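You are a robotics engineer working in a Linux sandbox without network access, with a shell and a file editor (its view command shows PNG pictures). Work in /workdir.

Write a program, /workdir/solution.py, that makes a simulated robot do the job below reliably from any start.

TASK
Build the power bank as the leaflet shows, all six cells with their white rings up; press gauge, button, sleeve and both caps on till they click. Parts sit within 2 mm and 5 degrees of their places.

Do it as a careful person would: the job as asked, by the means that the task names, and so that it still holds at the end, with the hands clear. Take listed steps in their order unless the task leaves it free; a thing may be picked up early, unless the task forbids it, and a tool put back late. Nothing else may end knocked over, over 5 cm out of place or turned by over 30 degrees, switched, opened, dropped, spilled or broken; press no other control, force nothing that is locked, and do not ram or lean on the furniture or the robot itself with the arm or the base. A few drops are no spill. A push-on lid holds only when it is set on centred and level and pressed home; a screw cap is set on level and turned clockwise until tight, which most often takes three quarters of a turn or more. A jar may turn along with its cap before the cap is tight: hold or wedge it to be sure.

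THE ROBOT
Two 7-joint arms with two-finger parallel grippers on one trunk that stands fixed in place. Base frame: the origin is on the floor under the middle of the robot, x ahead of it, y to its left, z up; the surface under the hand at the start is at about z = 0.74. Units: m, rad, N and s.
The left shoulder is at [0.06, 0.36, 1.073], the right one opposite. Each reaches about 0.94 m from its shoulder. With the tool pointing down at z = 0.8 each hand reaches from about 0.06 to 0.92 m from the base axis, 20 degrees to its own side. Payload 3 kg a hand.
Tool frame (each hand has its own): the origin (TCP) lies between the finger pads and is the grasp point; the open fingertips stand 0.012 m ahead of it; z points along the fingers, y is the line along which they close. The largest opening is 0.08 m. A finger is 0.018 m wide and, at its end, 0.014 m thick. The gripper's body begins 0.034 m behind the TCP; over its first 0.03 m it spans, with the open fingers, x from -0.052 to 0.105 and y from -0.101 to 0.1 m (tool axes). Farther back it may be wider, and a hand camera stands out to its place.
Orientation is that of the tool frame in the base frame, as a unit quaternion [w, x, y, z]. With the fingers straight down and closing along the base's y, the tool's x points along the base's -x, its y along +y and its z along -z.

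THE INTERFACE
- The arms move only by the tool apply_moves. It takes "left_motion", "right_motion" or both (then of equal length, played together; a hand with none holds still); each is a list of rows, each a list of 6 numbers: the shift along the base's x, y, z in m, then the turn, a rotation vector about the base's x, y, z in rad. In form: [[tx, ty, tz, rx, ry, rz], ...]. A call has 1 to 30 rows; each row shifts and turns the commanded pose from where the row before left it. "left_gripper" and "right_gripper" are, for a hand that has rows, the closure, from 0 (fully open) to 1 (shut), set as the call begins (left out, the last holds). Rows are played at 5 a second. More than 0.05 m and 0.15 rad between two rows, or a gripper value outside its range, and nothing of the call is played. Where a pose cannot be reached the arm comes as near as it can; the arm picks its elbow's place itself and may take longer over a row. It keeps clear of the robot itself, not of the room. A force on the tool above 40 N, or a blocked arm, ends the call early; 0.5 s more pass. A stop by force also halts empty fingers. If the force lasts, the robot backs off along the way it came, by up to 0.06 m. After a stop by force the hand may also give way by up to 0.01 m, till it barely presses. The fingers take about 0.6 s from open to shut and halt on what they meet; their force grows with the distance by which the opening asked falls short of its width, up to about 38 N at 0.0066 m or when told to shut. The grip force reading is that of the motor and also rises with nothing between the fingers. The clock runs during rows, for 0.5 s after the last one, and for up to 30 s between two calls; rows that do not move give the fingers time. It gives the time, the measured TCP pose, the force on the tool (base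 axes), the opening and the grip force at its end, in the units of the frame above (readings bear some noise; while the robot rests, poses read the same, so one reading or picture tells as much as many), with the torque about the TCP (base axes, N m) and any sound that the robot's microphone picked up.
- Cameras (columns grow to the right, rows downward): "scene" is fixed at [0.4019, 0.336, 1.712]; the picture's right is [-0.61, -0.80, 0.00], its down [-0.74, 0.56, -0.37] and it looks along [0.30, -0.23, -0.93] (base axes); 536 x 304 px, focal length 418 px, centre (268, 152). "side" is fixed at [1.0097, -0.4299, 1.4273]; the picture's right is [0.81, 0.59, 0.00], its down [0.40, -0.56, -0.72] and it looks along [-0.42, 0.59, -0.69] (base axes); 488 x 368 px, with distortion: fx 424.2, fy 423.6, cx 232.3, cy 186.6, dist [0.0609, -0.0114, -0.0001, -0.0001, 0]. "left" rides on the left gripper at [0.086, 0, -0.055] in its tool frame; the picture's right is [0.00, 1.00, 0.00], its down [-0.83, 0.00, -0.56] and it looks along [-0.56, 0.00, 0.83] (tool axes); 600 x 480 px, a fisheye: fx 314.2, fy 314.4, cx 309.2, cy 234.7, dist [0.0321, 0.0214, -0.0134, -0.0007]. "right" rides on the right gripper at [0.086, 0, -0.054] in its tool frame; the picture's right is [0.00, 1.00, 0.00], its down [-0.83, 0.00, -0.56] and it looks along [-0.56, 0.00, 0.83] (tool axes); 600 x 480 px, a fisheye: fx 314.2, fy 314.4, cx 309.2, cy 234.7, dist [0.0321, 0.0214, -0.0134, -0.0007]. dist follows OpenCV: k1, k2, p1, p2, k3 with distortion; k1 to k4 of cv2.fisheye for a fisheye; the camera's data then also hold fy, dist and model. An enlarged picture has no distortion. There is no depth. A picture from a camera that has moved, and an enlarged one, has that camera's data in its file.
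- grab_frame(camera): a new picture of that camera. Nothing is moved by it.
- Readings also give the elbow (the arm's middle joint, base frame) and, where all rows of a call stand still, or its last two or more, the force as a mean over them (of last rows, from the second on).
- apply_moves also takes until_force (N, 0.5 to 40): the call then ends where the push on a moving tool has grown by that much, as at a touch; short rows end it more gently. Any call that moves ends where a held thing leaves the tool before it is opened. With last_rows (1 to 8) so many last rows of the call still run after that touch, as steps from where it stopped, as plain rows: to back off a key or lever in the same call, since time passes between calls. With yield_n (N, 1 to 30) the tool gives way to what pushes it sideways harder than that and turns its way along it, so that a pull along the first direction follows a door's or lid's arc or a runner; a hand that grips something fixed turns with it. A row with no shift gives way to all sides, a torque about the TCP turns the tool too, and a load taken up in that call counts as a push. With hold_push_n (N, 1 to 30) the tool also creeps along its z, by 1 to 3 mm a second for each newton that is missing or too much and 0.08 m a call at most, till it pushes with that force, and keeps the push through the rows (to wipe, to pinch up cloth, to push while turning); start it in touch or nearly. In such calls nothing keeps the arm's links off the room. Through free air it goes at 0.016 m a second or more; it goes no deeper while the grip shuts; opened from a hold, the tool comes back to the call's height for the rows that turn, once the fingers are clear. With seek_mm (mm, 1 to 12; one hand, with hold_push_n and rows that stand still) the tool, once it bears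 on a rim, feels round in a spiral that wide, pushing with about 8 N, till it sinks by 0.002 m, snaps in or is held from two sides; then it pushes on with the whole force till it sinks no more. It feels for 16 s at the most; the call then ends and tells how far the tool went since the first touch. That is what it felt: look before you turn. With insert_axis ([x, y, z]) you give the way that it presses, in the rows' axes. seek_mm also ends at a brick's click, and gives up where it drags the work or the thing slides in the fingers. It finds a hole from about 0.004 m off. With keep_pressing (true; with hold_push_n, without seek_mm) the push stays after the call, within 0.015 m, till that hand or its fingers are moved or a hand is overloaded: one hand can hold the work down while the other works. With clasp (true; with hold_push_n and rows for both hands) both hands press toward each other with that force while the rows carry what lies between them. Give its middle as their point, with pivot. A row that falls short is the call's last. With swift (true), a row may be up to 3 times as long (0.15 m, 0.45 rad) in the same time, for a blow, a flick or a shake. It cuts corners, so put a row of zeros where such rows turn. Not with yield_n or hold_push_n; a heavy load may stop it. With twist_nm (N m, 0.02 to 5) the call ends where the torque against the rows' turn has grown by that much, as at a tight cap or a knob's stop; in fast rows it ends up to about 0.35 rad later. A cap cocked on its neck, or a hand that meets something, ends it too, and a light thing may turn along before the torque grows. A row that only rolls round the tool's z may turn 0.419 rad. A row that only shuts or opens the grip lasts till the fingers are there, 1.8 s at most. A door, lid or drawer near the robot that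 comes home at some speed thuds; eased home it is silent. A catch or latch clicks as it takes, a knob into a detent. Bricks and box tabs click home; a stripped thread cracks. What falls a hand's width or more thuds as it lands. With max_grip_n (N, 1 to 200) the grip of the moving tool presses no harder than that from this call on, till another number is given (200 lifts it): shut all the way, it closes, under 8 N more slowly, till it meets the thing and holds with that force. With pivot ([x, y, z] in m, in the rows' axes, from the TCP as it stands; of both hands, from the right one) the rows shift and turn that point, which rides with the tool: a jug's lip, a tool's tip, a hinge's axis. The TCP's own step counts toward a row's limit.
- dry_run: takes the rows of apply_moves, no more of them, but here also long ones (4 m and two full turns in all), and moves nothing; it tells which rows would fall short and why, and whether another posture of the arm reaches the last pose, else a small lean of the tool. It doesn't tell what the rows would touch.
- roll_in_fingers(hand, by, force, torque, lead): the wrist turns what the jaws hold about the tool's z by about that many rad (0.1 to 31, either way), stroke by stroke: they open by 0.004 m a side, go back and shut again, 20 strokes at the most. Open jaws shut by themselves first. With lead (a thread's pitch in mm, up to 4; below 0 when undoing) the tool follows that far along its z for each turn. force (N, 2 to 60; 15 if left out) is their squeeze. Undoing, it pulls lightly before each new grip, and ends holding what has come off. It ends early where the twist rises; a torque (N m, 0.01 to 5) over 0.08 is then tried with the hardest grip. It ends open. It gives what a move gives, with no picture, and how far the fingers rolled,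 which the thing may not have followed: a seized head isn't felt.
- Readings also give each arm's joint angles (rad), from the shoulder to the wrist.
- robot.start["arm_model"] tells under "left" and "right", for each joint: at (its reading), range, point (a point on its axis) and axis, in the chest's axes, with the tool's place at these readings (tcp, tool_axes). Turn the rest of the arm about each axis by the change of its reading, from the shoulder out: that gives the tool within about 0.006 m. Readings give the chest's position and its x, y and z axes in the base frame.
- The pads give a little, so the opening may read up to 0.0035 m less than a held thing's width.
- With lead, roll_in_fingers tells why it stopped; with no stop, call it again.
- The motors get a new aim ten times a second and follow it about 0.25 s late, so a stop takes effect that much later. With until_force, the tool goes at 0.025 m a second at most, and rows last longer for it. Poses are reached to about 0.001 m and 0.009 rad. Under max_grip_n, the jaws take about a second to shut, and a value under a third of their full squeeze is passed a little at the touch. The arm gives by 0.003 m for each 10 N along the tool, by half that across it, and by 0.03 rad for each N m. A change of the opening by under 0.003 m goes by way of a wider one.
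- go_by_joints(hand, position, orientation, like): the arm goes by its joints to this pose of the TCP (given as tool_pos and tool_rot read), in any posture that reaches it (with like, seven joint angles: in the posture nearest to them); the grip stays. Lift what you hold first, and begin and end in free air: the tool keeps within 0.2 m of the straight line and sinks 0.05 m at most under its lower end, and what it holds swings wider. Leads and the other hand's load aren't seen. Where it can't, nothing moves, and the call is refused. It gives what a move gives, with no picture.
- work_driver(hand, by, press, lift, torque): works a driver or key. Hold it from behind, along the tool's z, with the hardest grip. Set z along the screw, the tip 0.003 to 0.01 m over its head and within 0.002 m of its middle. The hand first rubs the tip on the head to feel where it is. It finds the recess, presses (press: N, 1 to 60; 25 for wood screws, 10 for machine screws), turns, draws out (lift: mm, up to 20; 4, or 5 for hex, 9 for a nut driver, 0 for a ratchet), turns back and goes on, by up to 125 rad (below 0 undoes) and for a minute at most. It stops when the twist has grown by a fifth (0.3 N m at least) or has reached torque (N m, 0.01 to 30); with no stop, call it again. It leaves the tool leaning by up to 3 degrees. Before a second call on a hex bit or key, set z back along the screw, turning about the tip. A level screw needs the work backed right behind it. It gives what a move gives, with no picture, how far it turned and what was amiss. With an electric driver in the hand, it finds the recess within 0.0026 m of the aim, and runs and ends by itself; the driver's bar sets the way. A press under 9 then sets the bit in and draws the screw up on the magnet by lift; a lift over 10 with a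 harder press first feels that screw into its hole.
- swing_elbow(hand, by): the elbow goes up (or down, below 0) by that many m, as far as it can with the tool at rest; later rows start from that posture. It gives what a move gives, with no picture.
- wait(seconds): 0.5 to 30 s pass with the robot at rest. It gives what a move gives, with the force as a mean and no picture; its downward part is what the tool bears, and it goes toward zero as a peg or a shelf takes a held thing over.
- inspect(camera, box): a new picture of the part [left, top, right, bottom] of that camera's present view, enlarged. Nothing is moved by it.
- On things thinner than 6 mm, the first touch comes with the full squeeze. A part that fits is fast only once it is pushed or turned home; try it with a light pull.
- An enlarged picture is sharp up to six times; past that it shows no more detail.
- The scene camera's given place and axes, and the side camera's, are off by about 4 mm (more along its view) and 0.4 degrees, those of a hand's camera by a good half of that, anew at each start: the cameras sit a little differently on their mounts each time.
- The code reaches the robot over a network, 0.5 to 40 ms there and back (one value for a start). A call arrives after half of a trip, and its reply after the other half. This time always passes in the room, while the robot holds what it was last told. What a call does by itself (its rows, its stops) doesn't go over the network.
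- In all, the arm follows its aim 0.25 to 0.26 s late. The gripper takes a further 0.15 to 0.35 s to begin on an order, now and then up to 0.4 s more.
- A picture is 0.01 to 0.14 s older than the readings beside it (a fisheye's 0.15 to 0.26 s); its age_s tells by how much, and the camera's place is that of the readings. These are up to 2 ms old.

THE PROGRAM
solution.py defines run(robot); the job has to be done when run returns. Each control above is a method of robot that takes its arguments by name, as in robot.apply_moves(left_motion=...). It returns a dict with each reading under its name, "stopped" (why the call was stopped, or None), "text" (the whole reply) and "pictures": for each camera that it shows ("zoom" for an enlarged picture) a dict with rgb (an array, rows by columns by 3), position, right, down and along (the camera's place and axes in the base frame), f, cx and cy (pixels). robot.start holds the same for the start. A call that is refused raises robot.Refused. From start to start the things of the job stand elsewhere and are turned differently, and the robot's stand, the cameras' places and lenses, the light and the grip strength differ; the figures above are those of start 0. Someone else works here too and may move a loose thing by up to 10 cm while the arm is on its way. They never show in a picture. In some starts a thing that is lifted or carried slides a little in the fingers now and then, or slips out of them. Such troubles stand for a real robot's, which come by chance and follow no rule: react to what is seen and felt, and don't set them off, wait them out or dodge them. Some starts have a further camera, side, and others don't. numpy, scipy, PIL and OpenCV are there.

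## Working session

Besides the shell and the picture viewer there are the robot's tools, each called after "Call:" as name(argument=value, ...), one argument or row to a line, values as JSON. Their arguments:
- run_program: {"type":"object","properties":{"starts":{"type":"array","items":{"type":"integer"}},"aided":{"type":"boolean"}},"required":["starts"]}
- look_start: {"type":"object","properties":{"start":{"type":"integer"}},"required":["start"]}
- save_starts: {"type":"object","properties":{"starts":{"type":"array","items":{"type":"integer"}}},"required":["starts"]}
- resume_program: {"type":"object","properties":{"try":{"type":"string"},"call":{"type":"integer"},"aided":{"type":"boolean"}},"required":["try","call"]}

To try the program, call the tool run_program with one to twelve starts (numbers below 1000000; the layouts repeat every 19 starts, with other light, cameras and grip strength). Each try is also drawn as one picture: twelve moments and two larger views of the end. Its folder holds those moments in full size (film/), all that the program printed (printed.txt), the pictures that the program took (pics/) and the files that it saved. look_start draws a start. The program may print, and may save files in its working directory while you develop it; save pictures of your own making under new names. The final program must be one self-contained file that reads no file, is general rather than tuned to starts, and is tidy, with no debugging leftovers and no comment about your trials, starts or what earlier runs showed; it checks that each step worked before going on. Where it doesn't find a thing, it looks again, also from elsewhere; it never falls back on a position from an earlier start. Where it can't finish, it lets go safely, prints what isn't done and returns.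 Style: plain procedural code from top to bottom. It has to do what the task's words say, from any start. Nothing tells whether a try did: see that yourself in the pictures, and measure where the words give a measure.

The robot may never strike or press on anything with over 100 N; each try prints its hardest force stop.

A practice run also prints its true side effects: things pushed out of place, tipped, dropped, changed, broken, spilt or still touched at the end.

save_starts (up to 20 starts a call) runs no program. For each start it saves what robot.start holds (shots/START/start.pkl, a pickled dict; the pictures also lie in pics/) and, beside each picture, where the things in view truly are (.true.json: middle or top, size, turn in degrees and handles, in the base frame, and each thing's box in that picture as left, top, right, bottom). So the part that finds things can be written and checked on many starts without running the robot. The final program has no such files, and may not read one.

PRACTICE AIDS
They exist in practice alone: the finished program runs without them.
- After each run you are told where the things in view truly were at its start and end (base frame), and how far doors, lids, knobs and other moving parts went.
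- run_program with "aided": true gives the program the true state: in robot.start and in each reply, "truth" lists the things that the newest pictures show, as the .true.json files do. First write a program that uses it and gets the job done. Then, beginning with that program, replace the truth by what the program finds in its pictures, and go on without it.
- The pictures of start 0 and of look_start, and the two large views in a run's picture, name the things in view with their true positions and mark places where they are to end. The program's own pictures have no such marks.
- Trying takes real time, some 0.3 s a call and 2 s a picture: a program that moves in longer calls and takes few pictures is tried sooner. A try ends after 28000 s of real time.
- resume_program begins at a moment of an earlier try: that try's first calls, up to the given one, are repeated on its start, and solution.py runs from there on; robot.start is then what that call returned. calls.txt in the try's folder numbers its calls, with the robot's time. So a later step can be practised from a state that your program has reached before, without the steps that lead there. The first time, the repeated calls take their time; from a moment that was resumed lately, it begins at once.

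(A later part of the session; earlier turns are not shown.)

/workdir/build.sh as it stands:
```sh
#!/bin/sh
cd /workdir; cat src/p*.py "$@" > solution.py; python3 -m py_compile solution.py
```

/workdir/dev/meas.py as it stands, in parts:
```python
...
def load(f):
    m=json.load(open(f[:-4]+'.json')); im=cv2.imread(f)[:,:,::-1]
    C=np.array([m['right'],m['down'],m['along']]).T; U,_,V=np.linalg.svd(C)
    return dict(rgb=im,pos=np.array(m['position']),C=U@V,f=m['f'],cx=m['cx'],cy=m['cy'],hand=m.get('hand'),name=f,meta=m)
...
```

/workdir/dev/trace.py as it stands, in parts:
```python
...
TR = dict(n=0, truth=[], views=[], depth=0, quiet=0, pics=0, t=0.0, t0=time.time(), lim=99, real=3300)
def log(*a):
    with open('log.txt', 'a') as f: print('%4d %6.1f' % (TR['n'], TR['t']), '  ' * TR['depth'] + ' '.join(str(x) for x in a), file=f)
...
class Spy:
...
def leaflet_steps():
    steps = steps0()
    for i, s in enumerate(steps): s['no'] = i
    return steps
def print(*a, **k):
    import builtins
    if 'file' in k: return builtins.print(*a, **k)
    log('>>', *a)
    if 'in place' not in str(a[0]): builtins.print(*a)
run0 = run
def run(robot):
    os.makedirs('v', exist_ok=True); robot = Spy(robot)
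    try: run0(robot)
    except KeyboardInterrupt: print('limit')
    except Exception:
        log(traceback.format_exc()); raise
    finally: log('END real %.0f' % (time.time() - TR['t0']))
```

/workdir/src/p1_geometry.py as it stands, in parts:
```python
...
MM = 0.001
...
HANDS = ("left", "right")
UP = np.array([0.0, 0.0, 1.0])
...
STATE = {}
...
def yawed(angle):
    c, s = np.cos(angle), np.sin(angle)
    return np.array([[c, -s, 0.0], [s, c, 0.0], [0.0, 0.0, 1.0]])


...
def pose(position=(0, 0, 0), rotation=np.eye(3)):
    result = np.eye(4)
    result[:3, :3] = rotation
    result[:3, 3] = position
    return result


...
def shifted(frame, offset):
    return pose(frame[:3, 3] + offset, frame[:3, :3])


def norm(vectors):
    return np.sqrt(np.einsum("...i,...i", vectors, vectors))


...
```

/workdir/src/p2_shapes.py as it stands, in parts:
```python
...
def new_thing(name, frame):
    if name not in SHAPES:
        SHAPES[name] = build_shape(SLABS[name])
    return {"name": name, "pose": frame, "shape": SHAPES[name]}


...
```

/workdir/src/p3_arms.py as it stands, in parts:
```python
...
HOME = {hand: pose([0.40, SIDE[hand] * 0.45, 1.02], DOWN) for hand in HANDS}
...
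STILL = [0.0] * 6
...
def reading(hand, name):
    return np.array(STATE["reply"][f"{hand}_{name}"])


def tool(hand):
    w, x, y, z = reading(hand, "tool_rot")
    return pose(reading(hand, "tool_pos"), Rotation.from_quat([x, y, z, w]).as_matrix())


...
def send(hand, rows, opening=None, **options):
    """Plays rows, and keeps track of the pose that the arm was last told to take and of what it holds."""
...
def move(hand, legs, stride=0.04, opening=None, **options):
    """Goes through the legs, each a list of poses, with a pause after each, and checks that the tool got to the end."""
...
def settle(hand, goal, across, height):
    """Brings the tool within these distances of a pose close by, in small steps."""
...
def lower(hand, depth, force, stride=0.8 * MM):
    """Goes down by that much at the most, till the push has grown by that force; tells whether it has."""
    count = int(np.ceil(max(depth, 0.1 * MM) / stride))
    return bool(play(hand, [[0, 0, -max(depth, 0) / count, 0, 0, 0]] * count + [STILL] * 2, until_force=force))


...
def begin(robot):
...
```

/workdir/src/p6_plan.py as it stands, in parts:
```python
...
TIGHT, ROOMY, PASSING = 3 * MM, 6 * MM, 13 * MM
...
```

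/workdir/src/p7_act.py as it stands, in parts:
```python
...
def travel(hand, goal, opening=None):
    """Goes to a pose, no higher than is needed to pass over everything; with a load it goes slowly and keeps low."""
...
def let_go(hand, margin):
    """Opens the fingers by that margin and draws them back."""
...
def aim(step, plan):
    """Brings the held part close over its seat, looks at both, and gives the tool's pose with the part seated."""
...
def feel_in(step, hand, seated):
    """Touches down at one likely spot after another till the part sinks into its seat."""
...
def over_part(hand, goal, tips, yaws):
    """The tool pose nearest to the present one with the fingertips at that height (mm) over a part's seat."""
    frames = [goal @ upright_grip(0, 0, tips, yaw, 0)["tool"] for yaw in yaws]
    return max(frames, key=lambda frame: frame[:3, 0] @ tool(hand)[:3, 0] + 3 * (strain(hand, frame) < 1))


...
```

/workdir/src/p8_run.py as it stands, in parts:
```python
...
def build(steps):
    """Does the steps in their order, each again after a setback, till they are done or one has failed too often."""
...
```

```bash
cd /workdir; python3 - <<'E'
import pickle
for s in range(38,50):
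    import glob
    f=sorted(glob.glob('runs/024_start%d/state*.pkl'%s), key=lambda f:int(f.split('state')[-1][:-4]))[0]
    S,no=pickle.load(open(f,'rb'))
    l=open('runs/024_start%d/moves.txt'%s).readline()
    print(s,f,no,list(S.keys()) if s==38 else '', [(t['name'],(t['pose'][:3,3]*1e3).round().astype(int).tolist()) for t in S['things'] if t['name'] in('foot','sleeve','top cap')])
E
ls shots | head -50 | tr '\n' ' '; grep -h "END\|STEP 1 " runs/024_start4[0-3]/log.txt
```

```text
38 runs/024_start38/state44.pkl 0 ['aim', 'mount', 'given_mount', 'white', 'clicks', 'surveys', 'things', 'stack', 'held', 'hand', 'unsure', 'mistakes', 'failures'] [('sleeve', [813, 66, 745]), ('foot', [766, 156, 740]), ('top cap', [831, -111, 745])]
39 runs/024_start39/state46.pkl 0  [('sleeve', [916, -76, 740]), ('foot', [610, 195, 740]), ('top cap', [798, 126, 746])]
40 runs/024_start40/state49.pkl 0  [('sleeve', [734, -15, 745]), ('foot', [780, 150, 740]), ('top cap', [704, -201, 740])]
41 runs/024_start41/state48.pkl 0  [('sleeve', [612, 128, 740]), ('foot', [797, 149, 740]), ('top cap', [620, -111, 746])]
42 runs/024_start42/state48.pkl 0  [('sleeve', [717, -194, 740]), ('foot', [809, 166, 740]), ('top cap', [595, -106, 741])]
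43 runs/024_start43/state44.pkl 0  [('sleeve', [787, -173, 743]), ('foot', [684, 165, 740]), ('top cap', [765, -35, 745])]
44 runs/024_start44/state45.pkl 0  [('sleeve', [861, -159, 743]), ('foot', [758, 146, 740]), ('top cap', [759, -40, 745])]
45 runs/024_start45/state45.pkl 0  [('sleeve', [712, -180, 743]), ('foot', [746, 169, 740]), ('top cap', [643, 112, 746])]
46 runs/024_start46/state51.pkl 0  [('sleeve', [752, -215, 740]), ('foot', [805, 149, 740]), ('top cap', [701, -85, 743])]
47 runs/024_start47/state49.pkl 0  [('sleeve', [735, -89, 745]), ('foot', [780, 176, 740]), ('top cap', [755, 69, 744])]
48 runs/024_start48/state49.pkl 0  [('sleeve', [805, 62, 745]), ('foot', [784, 205, 740]), ('top cap', [731, -128, 742])]
49 runs/024_start49/state52.pkl 0  [('sleeve', [757, -59, 745]), ('foot', [711, 161, 740]), ('top cap', [779, 41, 747])]
0 1 10 11 12 13 14 15 16 17 18 2 3 4 5 6 7 8 9   76  125.7 ==== STEP 1 green real 536
1104 1702.3 END real 3532
  77  119.0 ==== STEP 1 green real 441
 942 1451.6 END real 3053
 519  861.3 END real 1971
  87  158.3 ==== STEP 1 green real 632
 173  285.0 ==== STEP 1 green real 921
1058 1649.1 END real 3368
```

```bash
cd /workdir; cat > dev/x4.py <<'E'
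import glob
def xlog(*a):
    with open('x.txt','a') as f: print('%4d'%TR['n'],*a,file=f)
def where(tag):
    r = STATE['robot'].inspect(camera=STATE['hand'], box=[200, 200, 400, 400]); T={t['name']:t for t in r['truth']}
    h=[l for l in r['text'].split('\n') if 'heard' in l]
    xlog(tag, ' '.join('%s %s/%d' % (k[-4:], '-'.join(str(round(z*1e3)) for z in T[k]['foot_top_z']),T[k]['tilt']) for k in ('case foot','case sleeve','top cap') if k in T), h or '')
def heard():
    return ''.join(' **'+l[7:].upper()+'** ' for l in STATE['reply']['text'].split('\n') if 'heard' in l)
def state(hand,z0,full=False):
    F=reading(hand,'contact_force'); Tq=reading(hand,'torque')
    return ('%.1f/%.0f'%(tool(hand)[2,3]*1e3-z0*1e3,F[2]))+(('(%.1f,%.1f;%.2f,%.2f)'%(F[0],F[1],Tq[0],Tq[1])) if full or heard() else '')+heard()
def press(hand,tag,limit,extra=0,drag=0,stop_at_sound=True,opening=0.0):
    cap=member('top cap'); fr=over_part(hand,cap['pose'],8,(0,180)); z0=fr[2,3]; out=[]
    travel(hand,shifted(fr,0.012*UP),opening); move(hand,[[shifted(fr,0.004*UP)]],3*MM); n=0
    for _ in range(70):
        send(hand,[[0,0,-0.5*MM,0,0,0],STILL]); n+=1
        if reading(hand,'contact_force')[2]>1.5 or heard(): out.append(state(hand,z0))
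        if reading(hand,'contact_force')[2]>limit or (heard() and stop_at_sound): break
    send(hand,[STILL]*5); out.append('hold '+state(hand,z0,True))
    if drag:
        d=cap['pose'][:3,0]; k=0
        for k in range(1,drag+1):
            send(hand,[[*(0.6*MM*d),0,0,0],STILL]); out.append('d'+state(hand,z0,True))
            if heard(): break
        for _ in range(k):
            send(hand,[[*(-0.6*MM*d),0,0,0],STILL]); out.append(heard())
    out.append('up')
    for _ in range(20):
        send(hand,[[0,0,1*MM,0,0,0],STILL]); out.append(state(hand,z0))
        if reading(hand,'contact_force')[2]<1: break
    send(hand,[[0,0,4*MM,0,0,0]]*3+[STILL]); out.append(heard())
    xlog(tag,' '.join(o for o in out if o)); where('   ->')
def pull(hand,tag,tips=4.6,force=8,rise=6*MM):
    cap=member('top cap'); fr=over_part(hand,cap['pose'],tips,(90,270)); z0=fr[2,3]; out=[]
    travel(hand,shifted(fr,0.014*UP),0.062); move(hand,[[shifted(fr,MM*UP)]],4*MM,until_force=4); settle(hand,fr,.5*MM,.45*MM)
    send(hand,[STILL]*9,opening=0,max_grip_n=force); out.append('grip %.0f '%reading(hand,'finger_force')+state(hand,z0,True))
    send(hand,[[0,0,rise/6,0,0,0]]*6+[STILL]*3); out.append('lift '+state(hand,z0)); where(tag+' lifted')
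    lower(hand,rise+MM,2,0.5*MM); out.append('down '+state(hand,z0)); send(hand,[STILL]*5,opening=0.062,max_grip_n=200); out.append('open '+state(hand,z0))
    send(hand,[[0,0,5*MM,0,0,0]]*3+[STILL]); out.append(heard()); xlog(tag,' '.join(out)); where('   ->')
def run(robot):
    os.makedirs('v', exist_ok=True); robot = Spy(robot)
    T={t['name']:t for t in robot.start['truth']}; best=[]
    for s in range(38,50):
        f=sorted(glob.glob('/workdir/runs/024_start%d/state*.pkl'%s), key=lambda f:int(f.split('state')[-1][:-4]))[0]
        S,no=pickle.load(open(f,'rb')); th={t['name']:t for t in S['things']}
        best.append((sum(norm(th[a]['pose'][:2,3]-T[b]['centre'][:2]) for a,b in (('foot','case foot'),('sleeve','case sleeve')) if b in T),s,S))
    _,s,S=min(best,key=lambda b:b[0]); begin(robot); aim0=STATE['aim']; STATE.update(S,aim=aim0)
    for t in STATE['things']: t['shape']=new_thing(t['name'],None)['shape']
    for h in HANDS: move(h,[[HOME[h]]],opening=0.08)
    steps=leaflet_steps(); i=s-38
    build([steps[0]])
    build([steps[0],steps[14]])
    T={t['name']:t for t in TR['truth']}; xlog('start',s,'sleeve-foot',(T['case sleeve']['yaw']-T['case foot']['yaw'])%360); where('sleeve on')
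    sl=member('sleeve')
    fake=dict(member('foot'),name='blue',pose=sl['pose']@pose(rotation=yawed(np.pi*(i%2))),step={})
    global member, insert
    member0=member
    member=lambda n: fake if n=='blue' else member0(n)
    def insert(step,plan):
        hand=plan['hand']; seated=aim(step,plan); feel_in(step,hand,seated); let_go(hand,ROOMY)
        plan['thing'].update(step=step,pose=member('sleeve')['pose']@plan['seat']); STATE['stack'].append(plan['thing'])
    c0=STATE['clicks']; build([steps[0],steps[14],steps[15]]); where('cap set, clicks %d'%(STATE['clicks']-c0)); h=STATE['hand']
    T={t['name']:t for t in TR['truth']}; xlog('cap-sleeve',(T['top cap']['yaw']-T['case sleeve']['yaw'])%360)
    for f in (lambda:press(h,'A press',18),lambda:pull(h,'B pull'),lambda:press(h,'C press+drag',12,drag=8,stop_at_sound=False),lambda:press(h,'D press',16),lambda:pull(h,'E pull'),
              lambda:press(h,'F overload',33,stop_at_sound=False),lambda:pull(h,'G hardpull',force=200)):
        try: f()
        except Exception: xlog(traceback.format_exc())
    log('END real %.0f' % (time.time() - TR['t0']))
E
python3 - <<'E'
s=open('/workdir/dev/x4.py').read()
s=s.replace("    global member, insert\n","").replace("def run(robot):\n","def run(robot):\n    global member, insert\n")
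open('/workdir/dev/x4.py','w').write(s)
E
echo "TR['lim']=99; KEEP=False" > dev/opt.py; ./build.sh dev/hooks.py dev/trace.py dev/opt.py dev/x4.py
```

```text
(no output)
```

Call:
run_program(
  starts=[38,40,41,42,43,45,46,47,48,49],
  aided=true,
)

```text
start 38: the program ran to its end; ended at 477 s after 383 calls; force stops 1, the hardest at 40 N; side effects: none; picture: runs/025_start38/film.png
truly, at the start (base frame, m): case foot middle [0.766, 0.156, 0.745], turned -105.0 degrees; green contact board middle [0.785, 0.255, 0.755], turned -90.0 degrees; grey cell spacer middle [0.662, 0.203, 0.75], turned 123.0 degrees; red cell spacer middle [0.839, 0.408, 0.753], turned -96.0 degrees; round cell middle [0.836, 0.164, 0.772], turned 121.0 degrees; round cell middle [0.804, 0.336, 0.777], turned 125.0 degrees; round cell middle [0.867, 0.334, 0.769], turned 69.0 degrees; round cell middle [0.678, 0.477, 0.772], turned -52.0 degrees; round cell middle [0.618, 0.431, 0.777], turned 89.0 degrees; round cell middle [0.636, 0.134, 0.772], turned -62.0 degrees; yellow contact board middle [0.625, 0.052, 0.755], turned -90.0 degrees; blue power board middle [0.587, -0.125, 0.751], turned 158.0 degrees; charge gauge middle [0.742, -0.187, 0.745], turned -71.0 degrees; orange button middle [0.687, -0.184, 0.745], turned 44.0 degrees; case sleeve middle [0.816, 0.068, 0.784], turned 4.0 degrees; top cap middle [0.832, -0.111, 0.748], turned 77.0 degrees
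truly, at the end (base frame, m): case foot middle [0.678, -0.089, 0.75], turned -120.0 degrees; green contact board middle [0.785, 0.255, 0.755], turned -90.0 degrees; grey cell spacer middle [0.662, 0.203, 0.75], turned 123.0 degrees; red cell spacer middle [0.839, 0.408, 0.753], turned -96.0 degrees; round cell middle [0.836, 0.164, 0.772], turned 121.0 degrees; round cell middle [0.804, 0.336, 0.777], turned 125.0 degrees; round cell middle [0.867, 0.334, 0.769], turned 69.0 degrees; round cell middle [0.678, 0.477, 0.772], turned -52.0 degrees; round cell middle [0.618, 0.431, 0.777], turned 89.0 degrees; round cell middle [0.636, 0.134, 0.772], turned -62.0 degrees; yellow contact board middle [0.625, 0.052, 0.755], turned -90.0 degrees; blue power board middle [0.588, -0.125, 0.751], turned 158.0 degrees; charge gauge middle [0.742, -0.187, 0.745], turned -71.0 degrees; orange button middle [0.687, -0.184, 0.745], turned 44.0 degrees; case sleeve middle [0.678, -0.089, 0.789], turned 60.0 degrees; top cap middle [0.678, -0.089, 0.83], turned 60.0 degrees

start 40: the program ran to its end; ended at 372 s after 305 calls; force stops 0; side effects: none; picture: runs/025_start40/film.png
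truly, at the start (base frame, m): case foot middle [0.779, 0.15, 0.745], turned -85.0 degrees; green contact board middle [0.785, 0.255, 0.755], turned -90.0 degrees; grey cell spacer middle [0.785, 0.332, 0.751], turned -90.0 degrees; red cell spacer middle [0.771, 0.42, 0.753], turned -137.0 degrees; round cell middle [0.693, 0.125, 0.772], turned -117.0 degrees; round cell middle [0.616, 0.478, 0.772], turned 15.0 degrees; round cell middle [0.87, 0.287, 0.77], turned -89.0 degrees; round cell middle [0.583, 0.226, 0.777], turned -101.0 degrees; round cell middle [0.795, 0.492, 0.772], turned 33.0 degrees; round cell middle [0.655, 0.334, 0.777], turned -95.0 degrees; yellow contact board middle [0.635, 0.045, 0.755], turned -90.0 degrees; blue power board middle [0.717, 0.229, 0.751], turned -1.0 degrees; charge gauge middle [0.838, -0.106, 0.75], turned 170.0 degrees; orange button middle [0.566, -0.016, 0.745], turned 91.0 degrees; case sleeve middle [0.734, -0.015, 0.785], turned -32.0 degrees; top cap middle [0.704, -0.201, 0.744], turned -78.0 degrees
truly, at the end (base frame, m): case foot middle [0.636, -0.096, 0.75], turned -15.0 degrees; green contact board middle [0.785, 0.255, 0.755], turned -90.0 degrees; grey cell spacer middle [0.785, 0.332, 0.751], turned -90.0 degrees; red cell spacer middle [0.771, 0.42, 0.753], turned -137.0 degrees; round cell middle [0.693, 0.125, 0.772], turned -117.0 degrees; round cell middle [0.616, 0.478, 0.772], turned 15.0 degrees; round cell middle [0.87, 0.287, 0.77], turned -89.0 degrees; round cell middle [0.583, 0.226, 0.777], turned -101.0 degrees; round cell middle [0.795, 0.492, 0.772], turned 33.0 degrees; round cell middle [0.655, 0.334, 0.777], turned -95.0 degrees; yellow contact board middle [0.635, 0.045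, 0.755], turned -90.0 degrees; blue power board middle [0.717, 0.229, 0.751], turned -1.0 degrees; charge gauge middle [0.838, -0.106, 0.75], turned 171.0 degrees; orange button middle [0.566, -0.016, 0.745], turned 91.0 degrees; case sleeve middle [0.636, -0.096, 0.789], turned -15.0 degrees; top cap middle [0.636, -0.096, 0.83], turned 165.0 degrees

start 41: the program ran to its end; ended at 417 s after 351 calls; force stops 0; side effects: none; picture: runs/025_start41/film.png
truly, at the start (base frame, m): case foot middle [0.797, 0.149, 0.745], turned -100.0 degrees; green contact board middle [0.785, 0.255, 0.755], turned -90.0 degrees; grey cell spacer middle [0.762, 0.465, 0.749], turned -174.0 degrees; red cell spacer middle [0.585, 0.481, 0.751], turned -146.0 degrees; round cell middle [0.684, 0.154, 0.772], turned -135.0 degrees; round cell middle [0.557, 0.239, 0.772], turned 45.0 degrees; round cell middle [0.883, 0.452, 0.772], turned -125.0 degrees; round cell middle [0.606, 0.198, 0.772], turned -43.0 degrees; round cell middle [0.553, 0.34, 0.772], turned -92.0 degrees; round cell middle [0.707, 0.495, 0.772], turned -25.0 degrees; yellow contact board middle [0.635, 0.045, 0.755], turned -90.0 degrees; blue power board middle [0.788, -0.124, 0.76], turned 125.0 degrees; charge gauge middle [0.724, -0.155, 0.748], turned 47.0 degrees; orange button middle [0.55, -0.044, 0.745], turned 123.0 degrees; case sleeve middle [0.612, 0.128, 0.78], turned 176.0 degrees; top cap middle [0.62, -0.111, 0.749], turned 125.0 degrees
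truly, at the end (base frame, m): case foot middle [0.734, -0.05, 0.75], turned -120.0 degrees; green contact board middle [0.785, 0.255, 0.755], turned -90.0 degrees; grey cell spacer middle [0.762, 0.465, 0.749], turned -174.0 degrees; red cell spacer middle [0.585, 0.481, 0.751], turned -146.0 degrees; round cell middle [0.684, 0.154, 0.772], turned -135.0 degrees; round cell middle [0.557, 0.239, 0.772], turned 45.0 degrees; round cell middle [0.883, 0.452, 0.772], turned -125.0 degrees; round cell middle [0.606, 0.198, 0.772], turned -43.0 degrees; round cell middle [0.553, 0.34, 0.772], turned -92.0 degrees; round cell middle [0.707, 0.495, 0.772], turned -25.0 degrees; yellow contact board middle [0.635, 0.045, 0.755], turned -90.0 degrees; blue power board middle [0.791, -0.124, 0.759], turned 127.0 degrees; charge gauge middle [0.724, -0.156, 0.748], turned 46.0 degrees; orange button middle [0.55, -0.044, 0.745], turned 123.0 degrees; case sleeve middle [0.734, -0.05, 0.789], turned 60.0 degrees; top cap middle [0.734, -0.05, 0.829], turned -120.0 degrees

start 42: the program ran to its end; ended at 588 s after 453 calls; force stops 0; side effects: none; picture: runs/025_start42/film.png
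truly, at the start (base frame, m): case foot middle [0.809, 0.166, 0.745], turned -89.0 degrees; green contact board middle [0.785, 0.255, 0.755], turned -90.0 degrees; grey cell spacer middle [0.786, 0.513, 0.746], turned 72.0 degrees; red cell spacer middle [0.709, 0.428, 0.753], turned -120.0 degrees; round cell middle [0.583, 0.507, 0.772], turned 124.0 degrees; round cell middle [0.648, 0.151, 0.772], turned 68.0 degrees; round cell middle [0.723, 0.307, 0.777], turned -12.0 degrees; round cell middle [0.587, 0.291, 0.777], turned -167.0 degrees; round cell middle [0.819, 0.41, 0.777], turned -74.0 degrees; round cell middle [0.934, 0.398, 0.772], turned -137.0 degrees; yellow contact board middle [0.651, 0.067, 0.755], turned -92.0 degrees; blue power board middle [0.632, -0.116, 0.76], turned 11.0 degrees; charge gauge middle [0.78, 0.016, 0.75], turned -111.0 degrees; orange button middle [0.83, -0.087, 0.75], turned -22.0 degrees; case sleeve middle [0.716, -0.194, 0.78], turned 180.0 degrees; top cap middle [0.595, -0.107, 0.747], turned -133.0 degrees
truly, at the end (base frame, m): case foot middle [0.734, -0.054, 0.75], turned -135.0 degrees; green contact board middle [0.785, 0.255, 0.755], turned -90.0 degrees; grey cell spacer middle [0.786, 0.513, 0.746], turned 72.0 degrees; red cell spacer middle [0.709, 0.428, 0.753], turned -120.0 degrees; round cell middle [0.583, 0.507, 0.772], turned 124.0 degrees; round cell middle [0.648, 0.151, 0.772], turned 68.0 degrees; round cell middle [0.723, 0.307, 0.777], turned -12.0 degrees; round cell middle [0.587, 0.291, 0.777], turned -167.0 degrees; round cell middle [0.819, 0.41, 0.777], turned -74.0 degrees; round cell middle [0.934, 0.398, 0.772], turned -137.0 degrees; yellow contact board middle [0.651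, 0.067, 0.755], turned -92.0 degrees; blue power board middle [0.605, 0.168, 0.746], turned 135.0 degrees; charge gauge middle [0.78, 0.016, 0.75], turned -111.0 degrees; orange button middle [0.83, -0.087, 0.75], turned -22.0 degrees; case sleeve middle [0.734, -0.054, 0.789], turned 45.0 degrees; top cap middle [0.731, -0.057, 0.831], turned -135.0 degrees
Trouble with the sleeve: the sleeve has moved.

start 43: the program ran to its end; ended at 465 s after 350 calls; force stops 0; side effects: none; picture: runs/025_start43/film.png
truly, at the start (base frame, m): case foot middle [0.684, 0.165, 0.745], turned -75.0 degrees; green contact board middle [0.785, 0.255, 0.755], turned -90.0 degrees; grey cell spacer middle [0.754, 0.349, 0.751], turned 39.0 degrees; red cell spacer middle [0.845, 0.41, 0.752], turned 0.0 degrees; round cell middle [0.808, 0.116, 0.772], turned 37.0 degrees; round cell middle [0.64, 0.265, 0.777], turned 51.0 degrees; round cell middle [0.606, 0.164, 0.772], turned -166.0 degrees; round cell middle [0.72, 0.25, 0.777], turned -23.0 degrees; round cell middle [0.794, 0.175, 0.772], turned -61.0 degrees; round cell middle [0.73, 0.473, 0.772], turned -17.0 degrees; yellow contact board middle [0.636, 0.045, 0.755], turned -90.0 degrees; blue power board middle [0.582, 0.068, 0.756], turned -130.0 degrees; charge gauge middle [0.692, 0.105, 0.745], turned 166.0 degrees; orange button middle [0.596, -0.2, 0.745], turned 11.0 degrees; case sleeve middle [0.787, -0.176, 0.783], turned 86.0 degrees; top cap middle [0.765, -0.035, 0.749], turned -123.0 degrees
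truly, at the end (base frame, m): case foot middle [0.619, 0.161, 0.745], turned 60.0 degrees; green contact board middle [0.785, 0.255, 0.755], turned -90.0 degrees; grey cell spacer middle [0.754, 0.349, 0.751], turned 39.0 degrees; red cell spacer middle [0.845, 0.41, 0.752], turned 0.0 degrees; round cell middle [0.808, 0.116, 0.772], turned 37.0 degrees; round cell middle [0.64, 0.265, 0.777], turned 51.0 degrees; round cell middle [0.621, -0.09, 0.777], turned -180.0 degrees; round cell middle [0.72, 0.25, 0.777], turned -23.0 degrees; round cell middle [0.794, 0.175, 0.772], turned -61.0 degrees; round cell middle [0.73, 0.473, 0.772], turned -17.0 degrees; yellow contact board middle [0.636, 0.045, 0.755], turned -90.0 degrees; blue power board middle [0.582, 0.068, 0.756], turned -130.0 degrees; charge gauge middle [0.692, 0.105, 0.745], turned 166.0 degrees; orange button middle [0.596, -0.2, 0.745], turned 11.0 degrees; case sleeve middle [0.619, 0.161, 0.785], turned 60.0 degrees; top cap middle [0.619, 0.161, 0.827], turned -120.0 degrees

start 45: the program ran to its end; ended at 452 s after 358 calls; force stops 0; side effects: none; picture: runs/025_start45/film.png
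truly, at the start (base frame, m): case foot middle [0.747, 0.168, 0.745], turned -99.0 degrees; green contact board middle [0.785, 0.255, 0.755], turned -90.0 degrees; grey cell spacer middle [0.756, 0.336, 0.751], turned -145.0 degrees; red cell spacer middle [0.734, 0.504, 0.748], turned 91.0 degrees; round cell middle [0.786, 0.432, 0.777], turned 75.0 degrees; round cell middle [0.724, 0.234, 0.777], turned -10.0 degrees; round cell middle [0.602, 0.475, 0.772], turned -120.0 degrees; round cell middle [0.605, 0.22, 0.777], turned 34.0 degrees; round cell middle [0.873, 0.398, 0.772], turned 15.0 degrees; round cell middle [0.665, 0.218, 0.777], turned 21.0 degrees; yellow contact board middle [0.635, 0.045, 0.755], turned -90.0 degrees; blue power board middle [0.628, 0.118, 0.756], turned -47.0 degrees; charge gauge middle [0.552, 0.1, 0.745], turned -119.0 degrees; orange button middle [0.924, -0.185, 0.745], turned 165.0 degrees; case sleeve middle [0.712, -0.183, 0.783], turned 20.0 degrees; top cap middle [0.644, 0.113, 0.747], turned 161.0 degrees
truly, at the end (base frame, m): case foot middle [0.622, -0.09, 0.75], turned 0.0 degrees; green contact board middle [0.785, 0.255, 0.755], turned -90.0 degrees; grey cell spacer middle [0.756, 0.336, 0.751], turned -145.0 degrees; red cell spacer middle [0.734, 0.504, 0.748], turned 91.0 degrees; round cell middle [0.786, 0.432, 0.777], turned 75.0 degrees; round cell middle [0.724, 0.234, 0.777], turned -10.0 degrees; round cell middle [0.602, 0.475, 0.772], turned -120.0 degrees; round cell middle [0.605, 0.22, 0.777], turned 34.0 degrees; round cell middle [0.873, 0.398, 0.772], turned 15.0 degrees; round cell middle [0.665, 0.218, 0.777], turned 21.0 degrees; yellow contact board middle [0.635, 0.045, 0.755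], turned -90.0 degrees; blue power board middle [0.743, 0.0, 0.751], turned 60.0 degrees; charge gauge middle [0.552, 0.1, 0.745], turned -119.0 degrees; orange button middle [0.924, -0.185, 0.745], turned 165.0 degrees; case sleeve middle [0.622, -0.09, 0.789], turned -180.0 degrees; top cap middle [0.622, -0.09, 0.83], turned 1.0 degrees

start 46: the program ran to its end; ended at 481 s after 388 calls; force stops 0; side effects: none; picture: runs/025_start46/film.png
truly, at the start (base frame, m): case foot middle [0.806, 0.15, 0.745], turned 109.0 degrees; green contact board middle [0.785, 0.255, 0.755], turned -90.0 degrees; grey cell spacer middle [0.737, 0.323, 0.751], turned -85.0 degrees; red cell spacer middle [0.79, 0.519, 0.748], turned 9.0 degrees; round cell middle [0.669, 0.435, 0.777], turned 19.0 degrees; round cell middle [0.721, 0.228, 0.777], turned 61.0 degrees; round cell middle [0.787, 0.399, 0.777], turned -69.0 degrees; round cell middle [0.696, 0.189, 0.772], turned -97.0 degrees; round cell middle [0.627, 0.51, 0.772], turned 19.0 degrees; round cell middle [0.574, 0.14, 0.772], turned -155.0 degrees; yellow contact board middle [0.622, 0.04, 0.755], turned -88.0 degrees; blue power board middle [0.64, 0.143, 0.746], turned -167.0 degrees; charge gauge middle [0.594, -0.213, 0.745], turned -62.0 degrees; orange button middle [0.584, 0.181, 0.745], turned 123.0 degrees; case sleeve middle [0.751, -0.214, 0.78], turned 75.0 degrees; top cap middle [0.701, -0.086, 0.749], turned -35.0 degrees
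truly, at the end (base frame, m): case foot middle [0.613, -0.101, 0.75], turned 0.0 degrees; green contact board middle [0.785, 0.255, 0.755], turned -90.0 degrees; grey cell spacer middle [0.737, 0.323, 0.751], turned -85.0 degrees; red cell spacer middle [0.79, 0.519, 0.748], turned 9.0 degrees; round cell middle [0.669, 0.435, 0.777], turned 19.0 degrees; round cell middle [0.721, 0.228, 0.777], turned 61.0 degrees; round cell middle [0.787, 0.399, 0.777], turned -69.0 degrees; round cell middle [0.696, 0.189, 0.772], turned -97.0 degrees; round cell middle [0.627, 0.51, 0.772], turned 19.0 degrees; round cell middle [0.574, 0.14, 0.772], turned -155.0 degrees; yellow contact board middle [0.623, 0.04, 0.755], turned -88.0 degrees; blue power board middle [0.64, 0.143, 0.746], turned -167.0 degrees; charge gauge middle [0.594, -0.213, 0.745], turned -62.0 degrees; orange button middle [0.584, 0.181, 0.745], turned 123.0 degrees; case sleeve middle [0.614, -0.1, 0.79], turned -180.0 degrees; top cap middle [0.613, -0.101, 0.832], turned -180.0 degrees

start 47: the program ran to its end; ended at 452 s after 360 calls; force stops 0; side effects: none; picture: runs/025_start47/film.png
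truly, at the start (base frame, m): case foot middle [0.78, 0.176, 0.745], turned -103.0 degrees; green contact board middle [0.79, 0.27, 0.755], turned -92.0 degrees; grey cell spacer middle [0.773, 0.327, 0.751], turned 86.0 degrees; red cell spacer middle [0.853, 0.431, 0.753], turned -152.0 degrees; round cell middle [0.673, 0.182, 0.772], turned 94.0 degrees; round cell middle [0.552, 0.349, 0.772], turned -22.0 degrees; round cell middle [0.779, 0.424, 0.777], turned 79.0 degrees; round cell middle [0.675, 0.134, 0.772], turned -129.0 degrees; round cell middle [0.713, 0.5, 0.772], turned 6.0 degrees; round cell middle [0.601, 0.186, 0.772], turned 75.0 degrees; yellow contact board middle [0.635, 0.045, 0.755], turned -90.0 degrees; blue power board middle [0.577, -0.163, 0.749], turned 50.0 degrees; charge gauge middle [0.884, -0.116, 0.745], turned 49.0 degrees; orange button middle [0.699, 0.001, 0.75], turned -45.0 degrees; case sleeve middle [0.734, -0.089, 0.785], turned -134.0 degrees; top cap middle [0.754, 0.069, 0.749], turned -2.0 degrees
truly, at the end (base frame, m): case foot middle [0.787, 0.171, 0.745], turned 45.0 degrees; green contact board middle [0.79, 0.27, 0.755], turned -92.0 degrees; grey cell spacer middle [0.773, 0.327, 0.751], turned 86.0 degrees; red cell spacer middle [0.853, 0.431, 0.753], turned -152.0 degrees; round cell middle [0.673, 0.182, 0.772], turned 94.0 degrees; round cell middle [0.552, 0.349, 0.772], turned -22.0 degrees; round cell middle [0.779, 0.424, 0.777], turned 79.0 degrees; round cell middle [0.675, 0.134, 0.772], turned -129.0 degrees; round cell middle [0.713, 0.5, 0.772], turned 6.0 degrees; round cell middle [0.601, 0.186, 0.772], turned 75.0 degrees; yellow contact board middle [0.635, 0.045, 0.755], turned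 -90.0 degrees; blue power board middle [0.577, -0.163, 0.749], turned 50.0 degrees; charge gauge middle [0.884, -0.116, 0.745], turned 49.0 degrees; orange button middle [0.699, 0.001, 0.75], turned -45.0 degrees; case sleeve middle [0.788, 0.171, 0.785], turned -135.0 degrees; top cap middle [0.788, 0.171, 0.827], turned -135.0 degrees

start 48: the program ran to its end; ended at 436 s after 345 calls; force stops 0; side effects: none; picture: runs/025_start48/film.png
truly, at the start (base frame, m): case foot middle [0.782, 0.205, 0.745], turned -18.0 degrees; green contact board middle [0.785, 0.305, 0.755], turned -90.0 degrees; grey cell spacer middle [0.823, 0.386, 0.751], turned -2.0 degrees; red cell spacer middle [0.688, 0.551, 0.748], turned -113.0 degrees; round cell middle [0.944, 0.486, 0.772], turned 178.0 degrees; round cell middle [0.622, 0.505, 0.772], turned -130.0 degrees; round cell middle [0.571, 0.52, 0.772], turned 135.0 degrees; round cell middle [0.627, 0.188, 0.772], turned 128.0 degrees; round cell middle [0.583, 0.428, 0.777], turned -19.0 degrees; round cell middle [0.642, 0.289, 0.777], turned 163.0 degrees; yellow contact board middle [0.635, 0.095, 0.755], turned -90.0 degrees; blue power board middle [0.604, -0.131, 0.749], turned -50.0 degrees; charge gauge middle [0.691, 0.198, 0.745], turned 81.0 degrees; orange button middle [0.648, -0.119, 0.745], turned 113.0 degrees; case sleeve middle [0.804, 0.062, 0.785], turned 50.0 degrees; top cap middle [0.73, -0.128, 0.746], turned 9.0 degrees
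truly, at the end (base frame, m): case foot middle [0.696, -0.043, 0.75], turned -120.0 degrees; green contact board middle [0.785, 0.305, 0.755], turned -90.0 degrees; grey cell spacer middle [0.823, 0.386, 0.751], turned -2.0 degrees; red cell spacer middle [0.688, 0.551, 0.748], turned -113.0 degrees; round cell middle [0.944, 0.486, 0.772], turned 178.0 degrees; round cell middle [0.622, 0.505, 0.772], turned -130.0 degrees; round cell middle [0.571, 0.52, 0.772], turned 135.0 degrees; round cell middle [0.627, 0.188, 0.772], turned 128.0 degrees; round cell middle [0.583, 0.428, 0.777], turned -19.0 degrees; round cell middle [0.642, 0.289, 0.777], turned 163.0 degrees; yellow contact board middle [0.635, 0.095, 0.755], turned -90.0 degrees; blue power board middle [0.604, -0.132, 0.749], turned -50.0 degrees; charge gauge middle [0.691, 0.198, 0.745], turned 81.0 degrees; orange button middle [0.648, -0.119, 0.745], turned 113.0 degrees; case sleeve middle [0.696, -0.043, 0.79], turned 60.0 degrees; top cap middle [0.696, -0.043, 0.83], turned 60.0 degrees

start 49: the program ran to its end; ended at 467 s after 376 calls; force stops 0; side effects: none; picture: runs/025_start49/film.png
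truly, at the start (base frame, m): case foot middle [0.71, 0.161, 0.745], turned 49.0 degrees; green contact board middle [0.784, 0.269, 0.755], turned -91.0 degrees; grey cell spacer middle [0.6, 0.465, 0.75], turned -29.0 degrees; red cell spacer middle [0.831, 0.426, 0.753], turned -112.0 degrees; round cell middle [0.693, 0.457, 0.777], turned 60.0 degrees; round cell middle [0.55, 0.297, 0.772], turned 177.0 degrees; round cell middle [0.646, 0.361, 0.777], turned -115.0 degrees; round cell middle [0.794, 0.52, 0.772], turned 87.0 degrees; round cell middle [0.678, 0.246, 0.777], turned -104.0 degrees; round cell middle [0.753, 0.368, 0.777], turned 118.0 degrees; yellow contact board middle [0.635, 0.045, 0.755], turned -90.0 degrees; blue power board middle [0.611, 0.199, 0.749], turned -148.0 degrees; charge gauge middle [0.753, -0.194, 0.745], turned -45.0 degrees; orange button middle [0.759, -0.135, 0.75], turned -108.0 degrees; case sleeve middle [0.756, -0.059, 0.785], turned -76.0 degrees; top cap middle [0.78, 0.04, 0.749], turned -90.0 degrees
truly, at the end (base frame, m): case foot middle [0.693, 0.139, 0.745], turned 59.0 degrees; green contact board middle [0.784, 0.269, 0.755], turned -91.0 degrees; grey cell spacer middle [0.6, 0.465, 0.75], turned -29.0 degrees; red cell spacer middle [0.831, 0.426, 0.753], turned -112.0 degrees; round cell middle [0.693, 0.457, 0.777], turned 60.0 degrees; round cell middle [0.55, 0.297, 0.772], turned 177.0 degrees; round cell middle [0.646, 0.361, 0.777], turned -115.0 degrees; round cell middle [0.794, 0.52, 0.772], turned 87.0 degrees; round cell middle [0.678, 0.246, 0.777], turned -104.0 degrees; round cell middle [0.753, 0.368, 0.777], turned 118.0 degrees; yellow contact board middle [0.635, 0.045, 0.755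], turned -90.0 degrees; blue power board middle [0.611, 0.199, 0.749], turned -148.0 degrees; charge gauge middle [0.753, -0.194, 0.745], turned -45.0 degrees; orange button middle [0.759, -0.135, 0.75], turned -108.0 degrees; case sleeve middle [0.693, 0.139, 0.785], turned -121.0 degrees; top cap middle [0.693, 0.14, 0.827], turned -121.0 degrees
```

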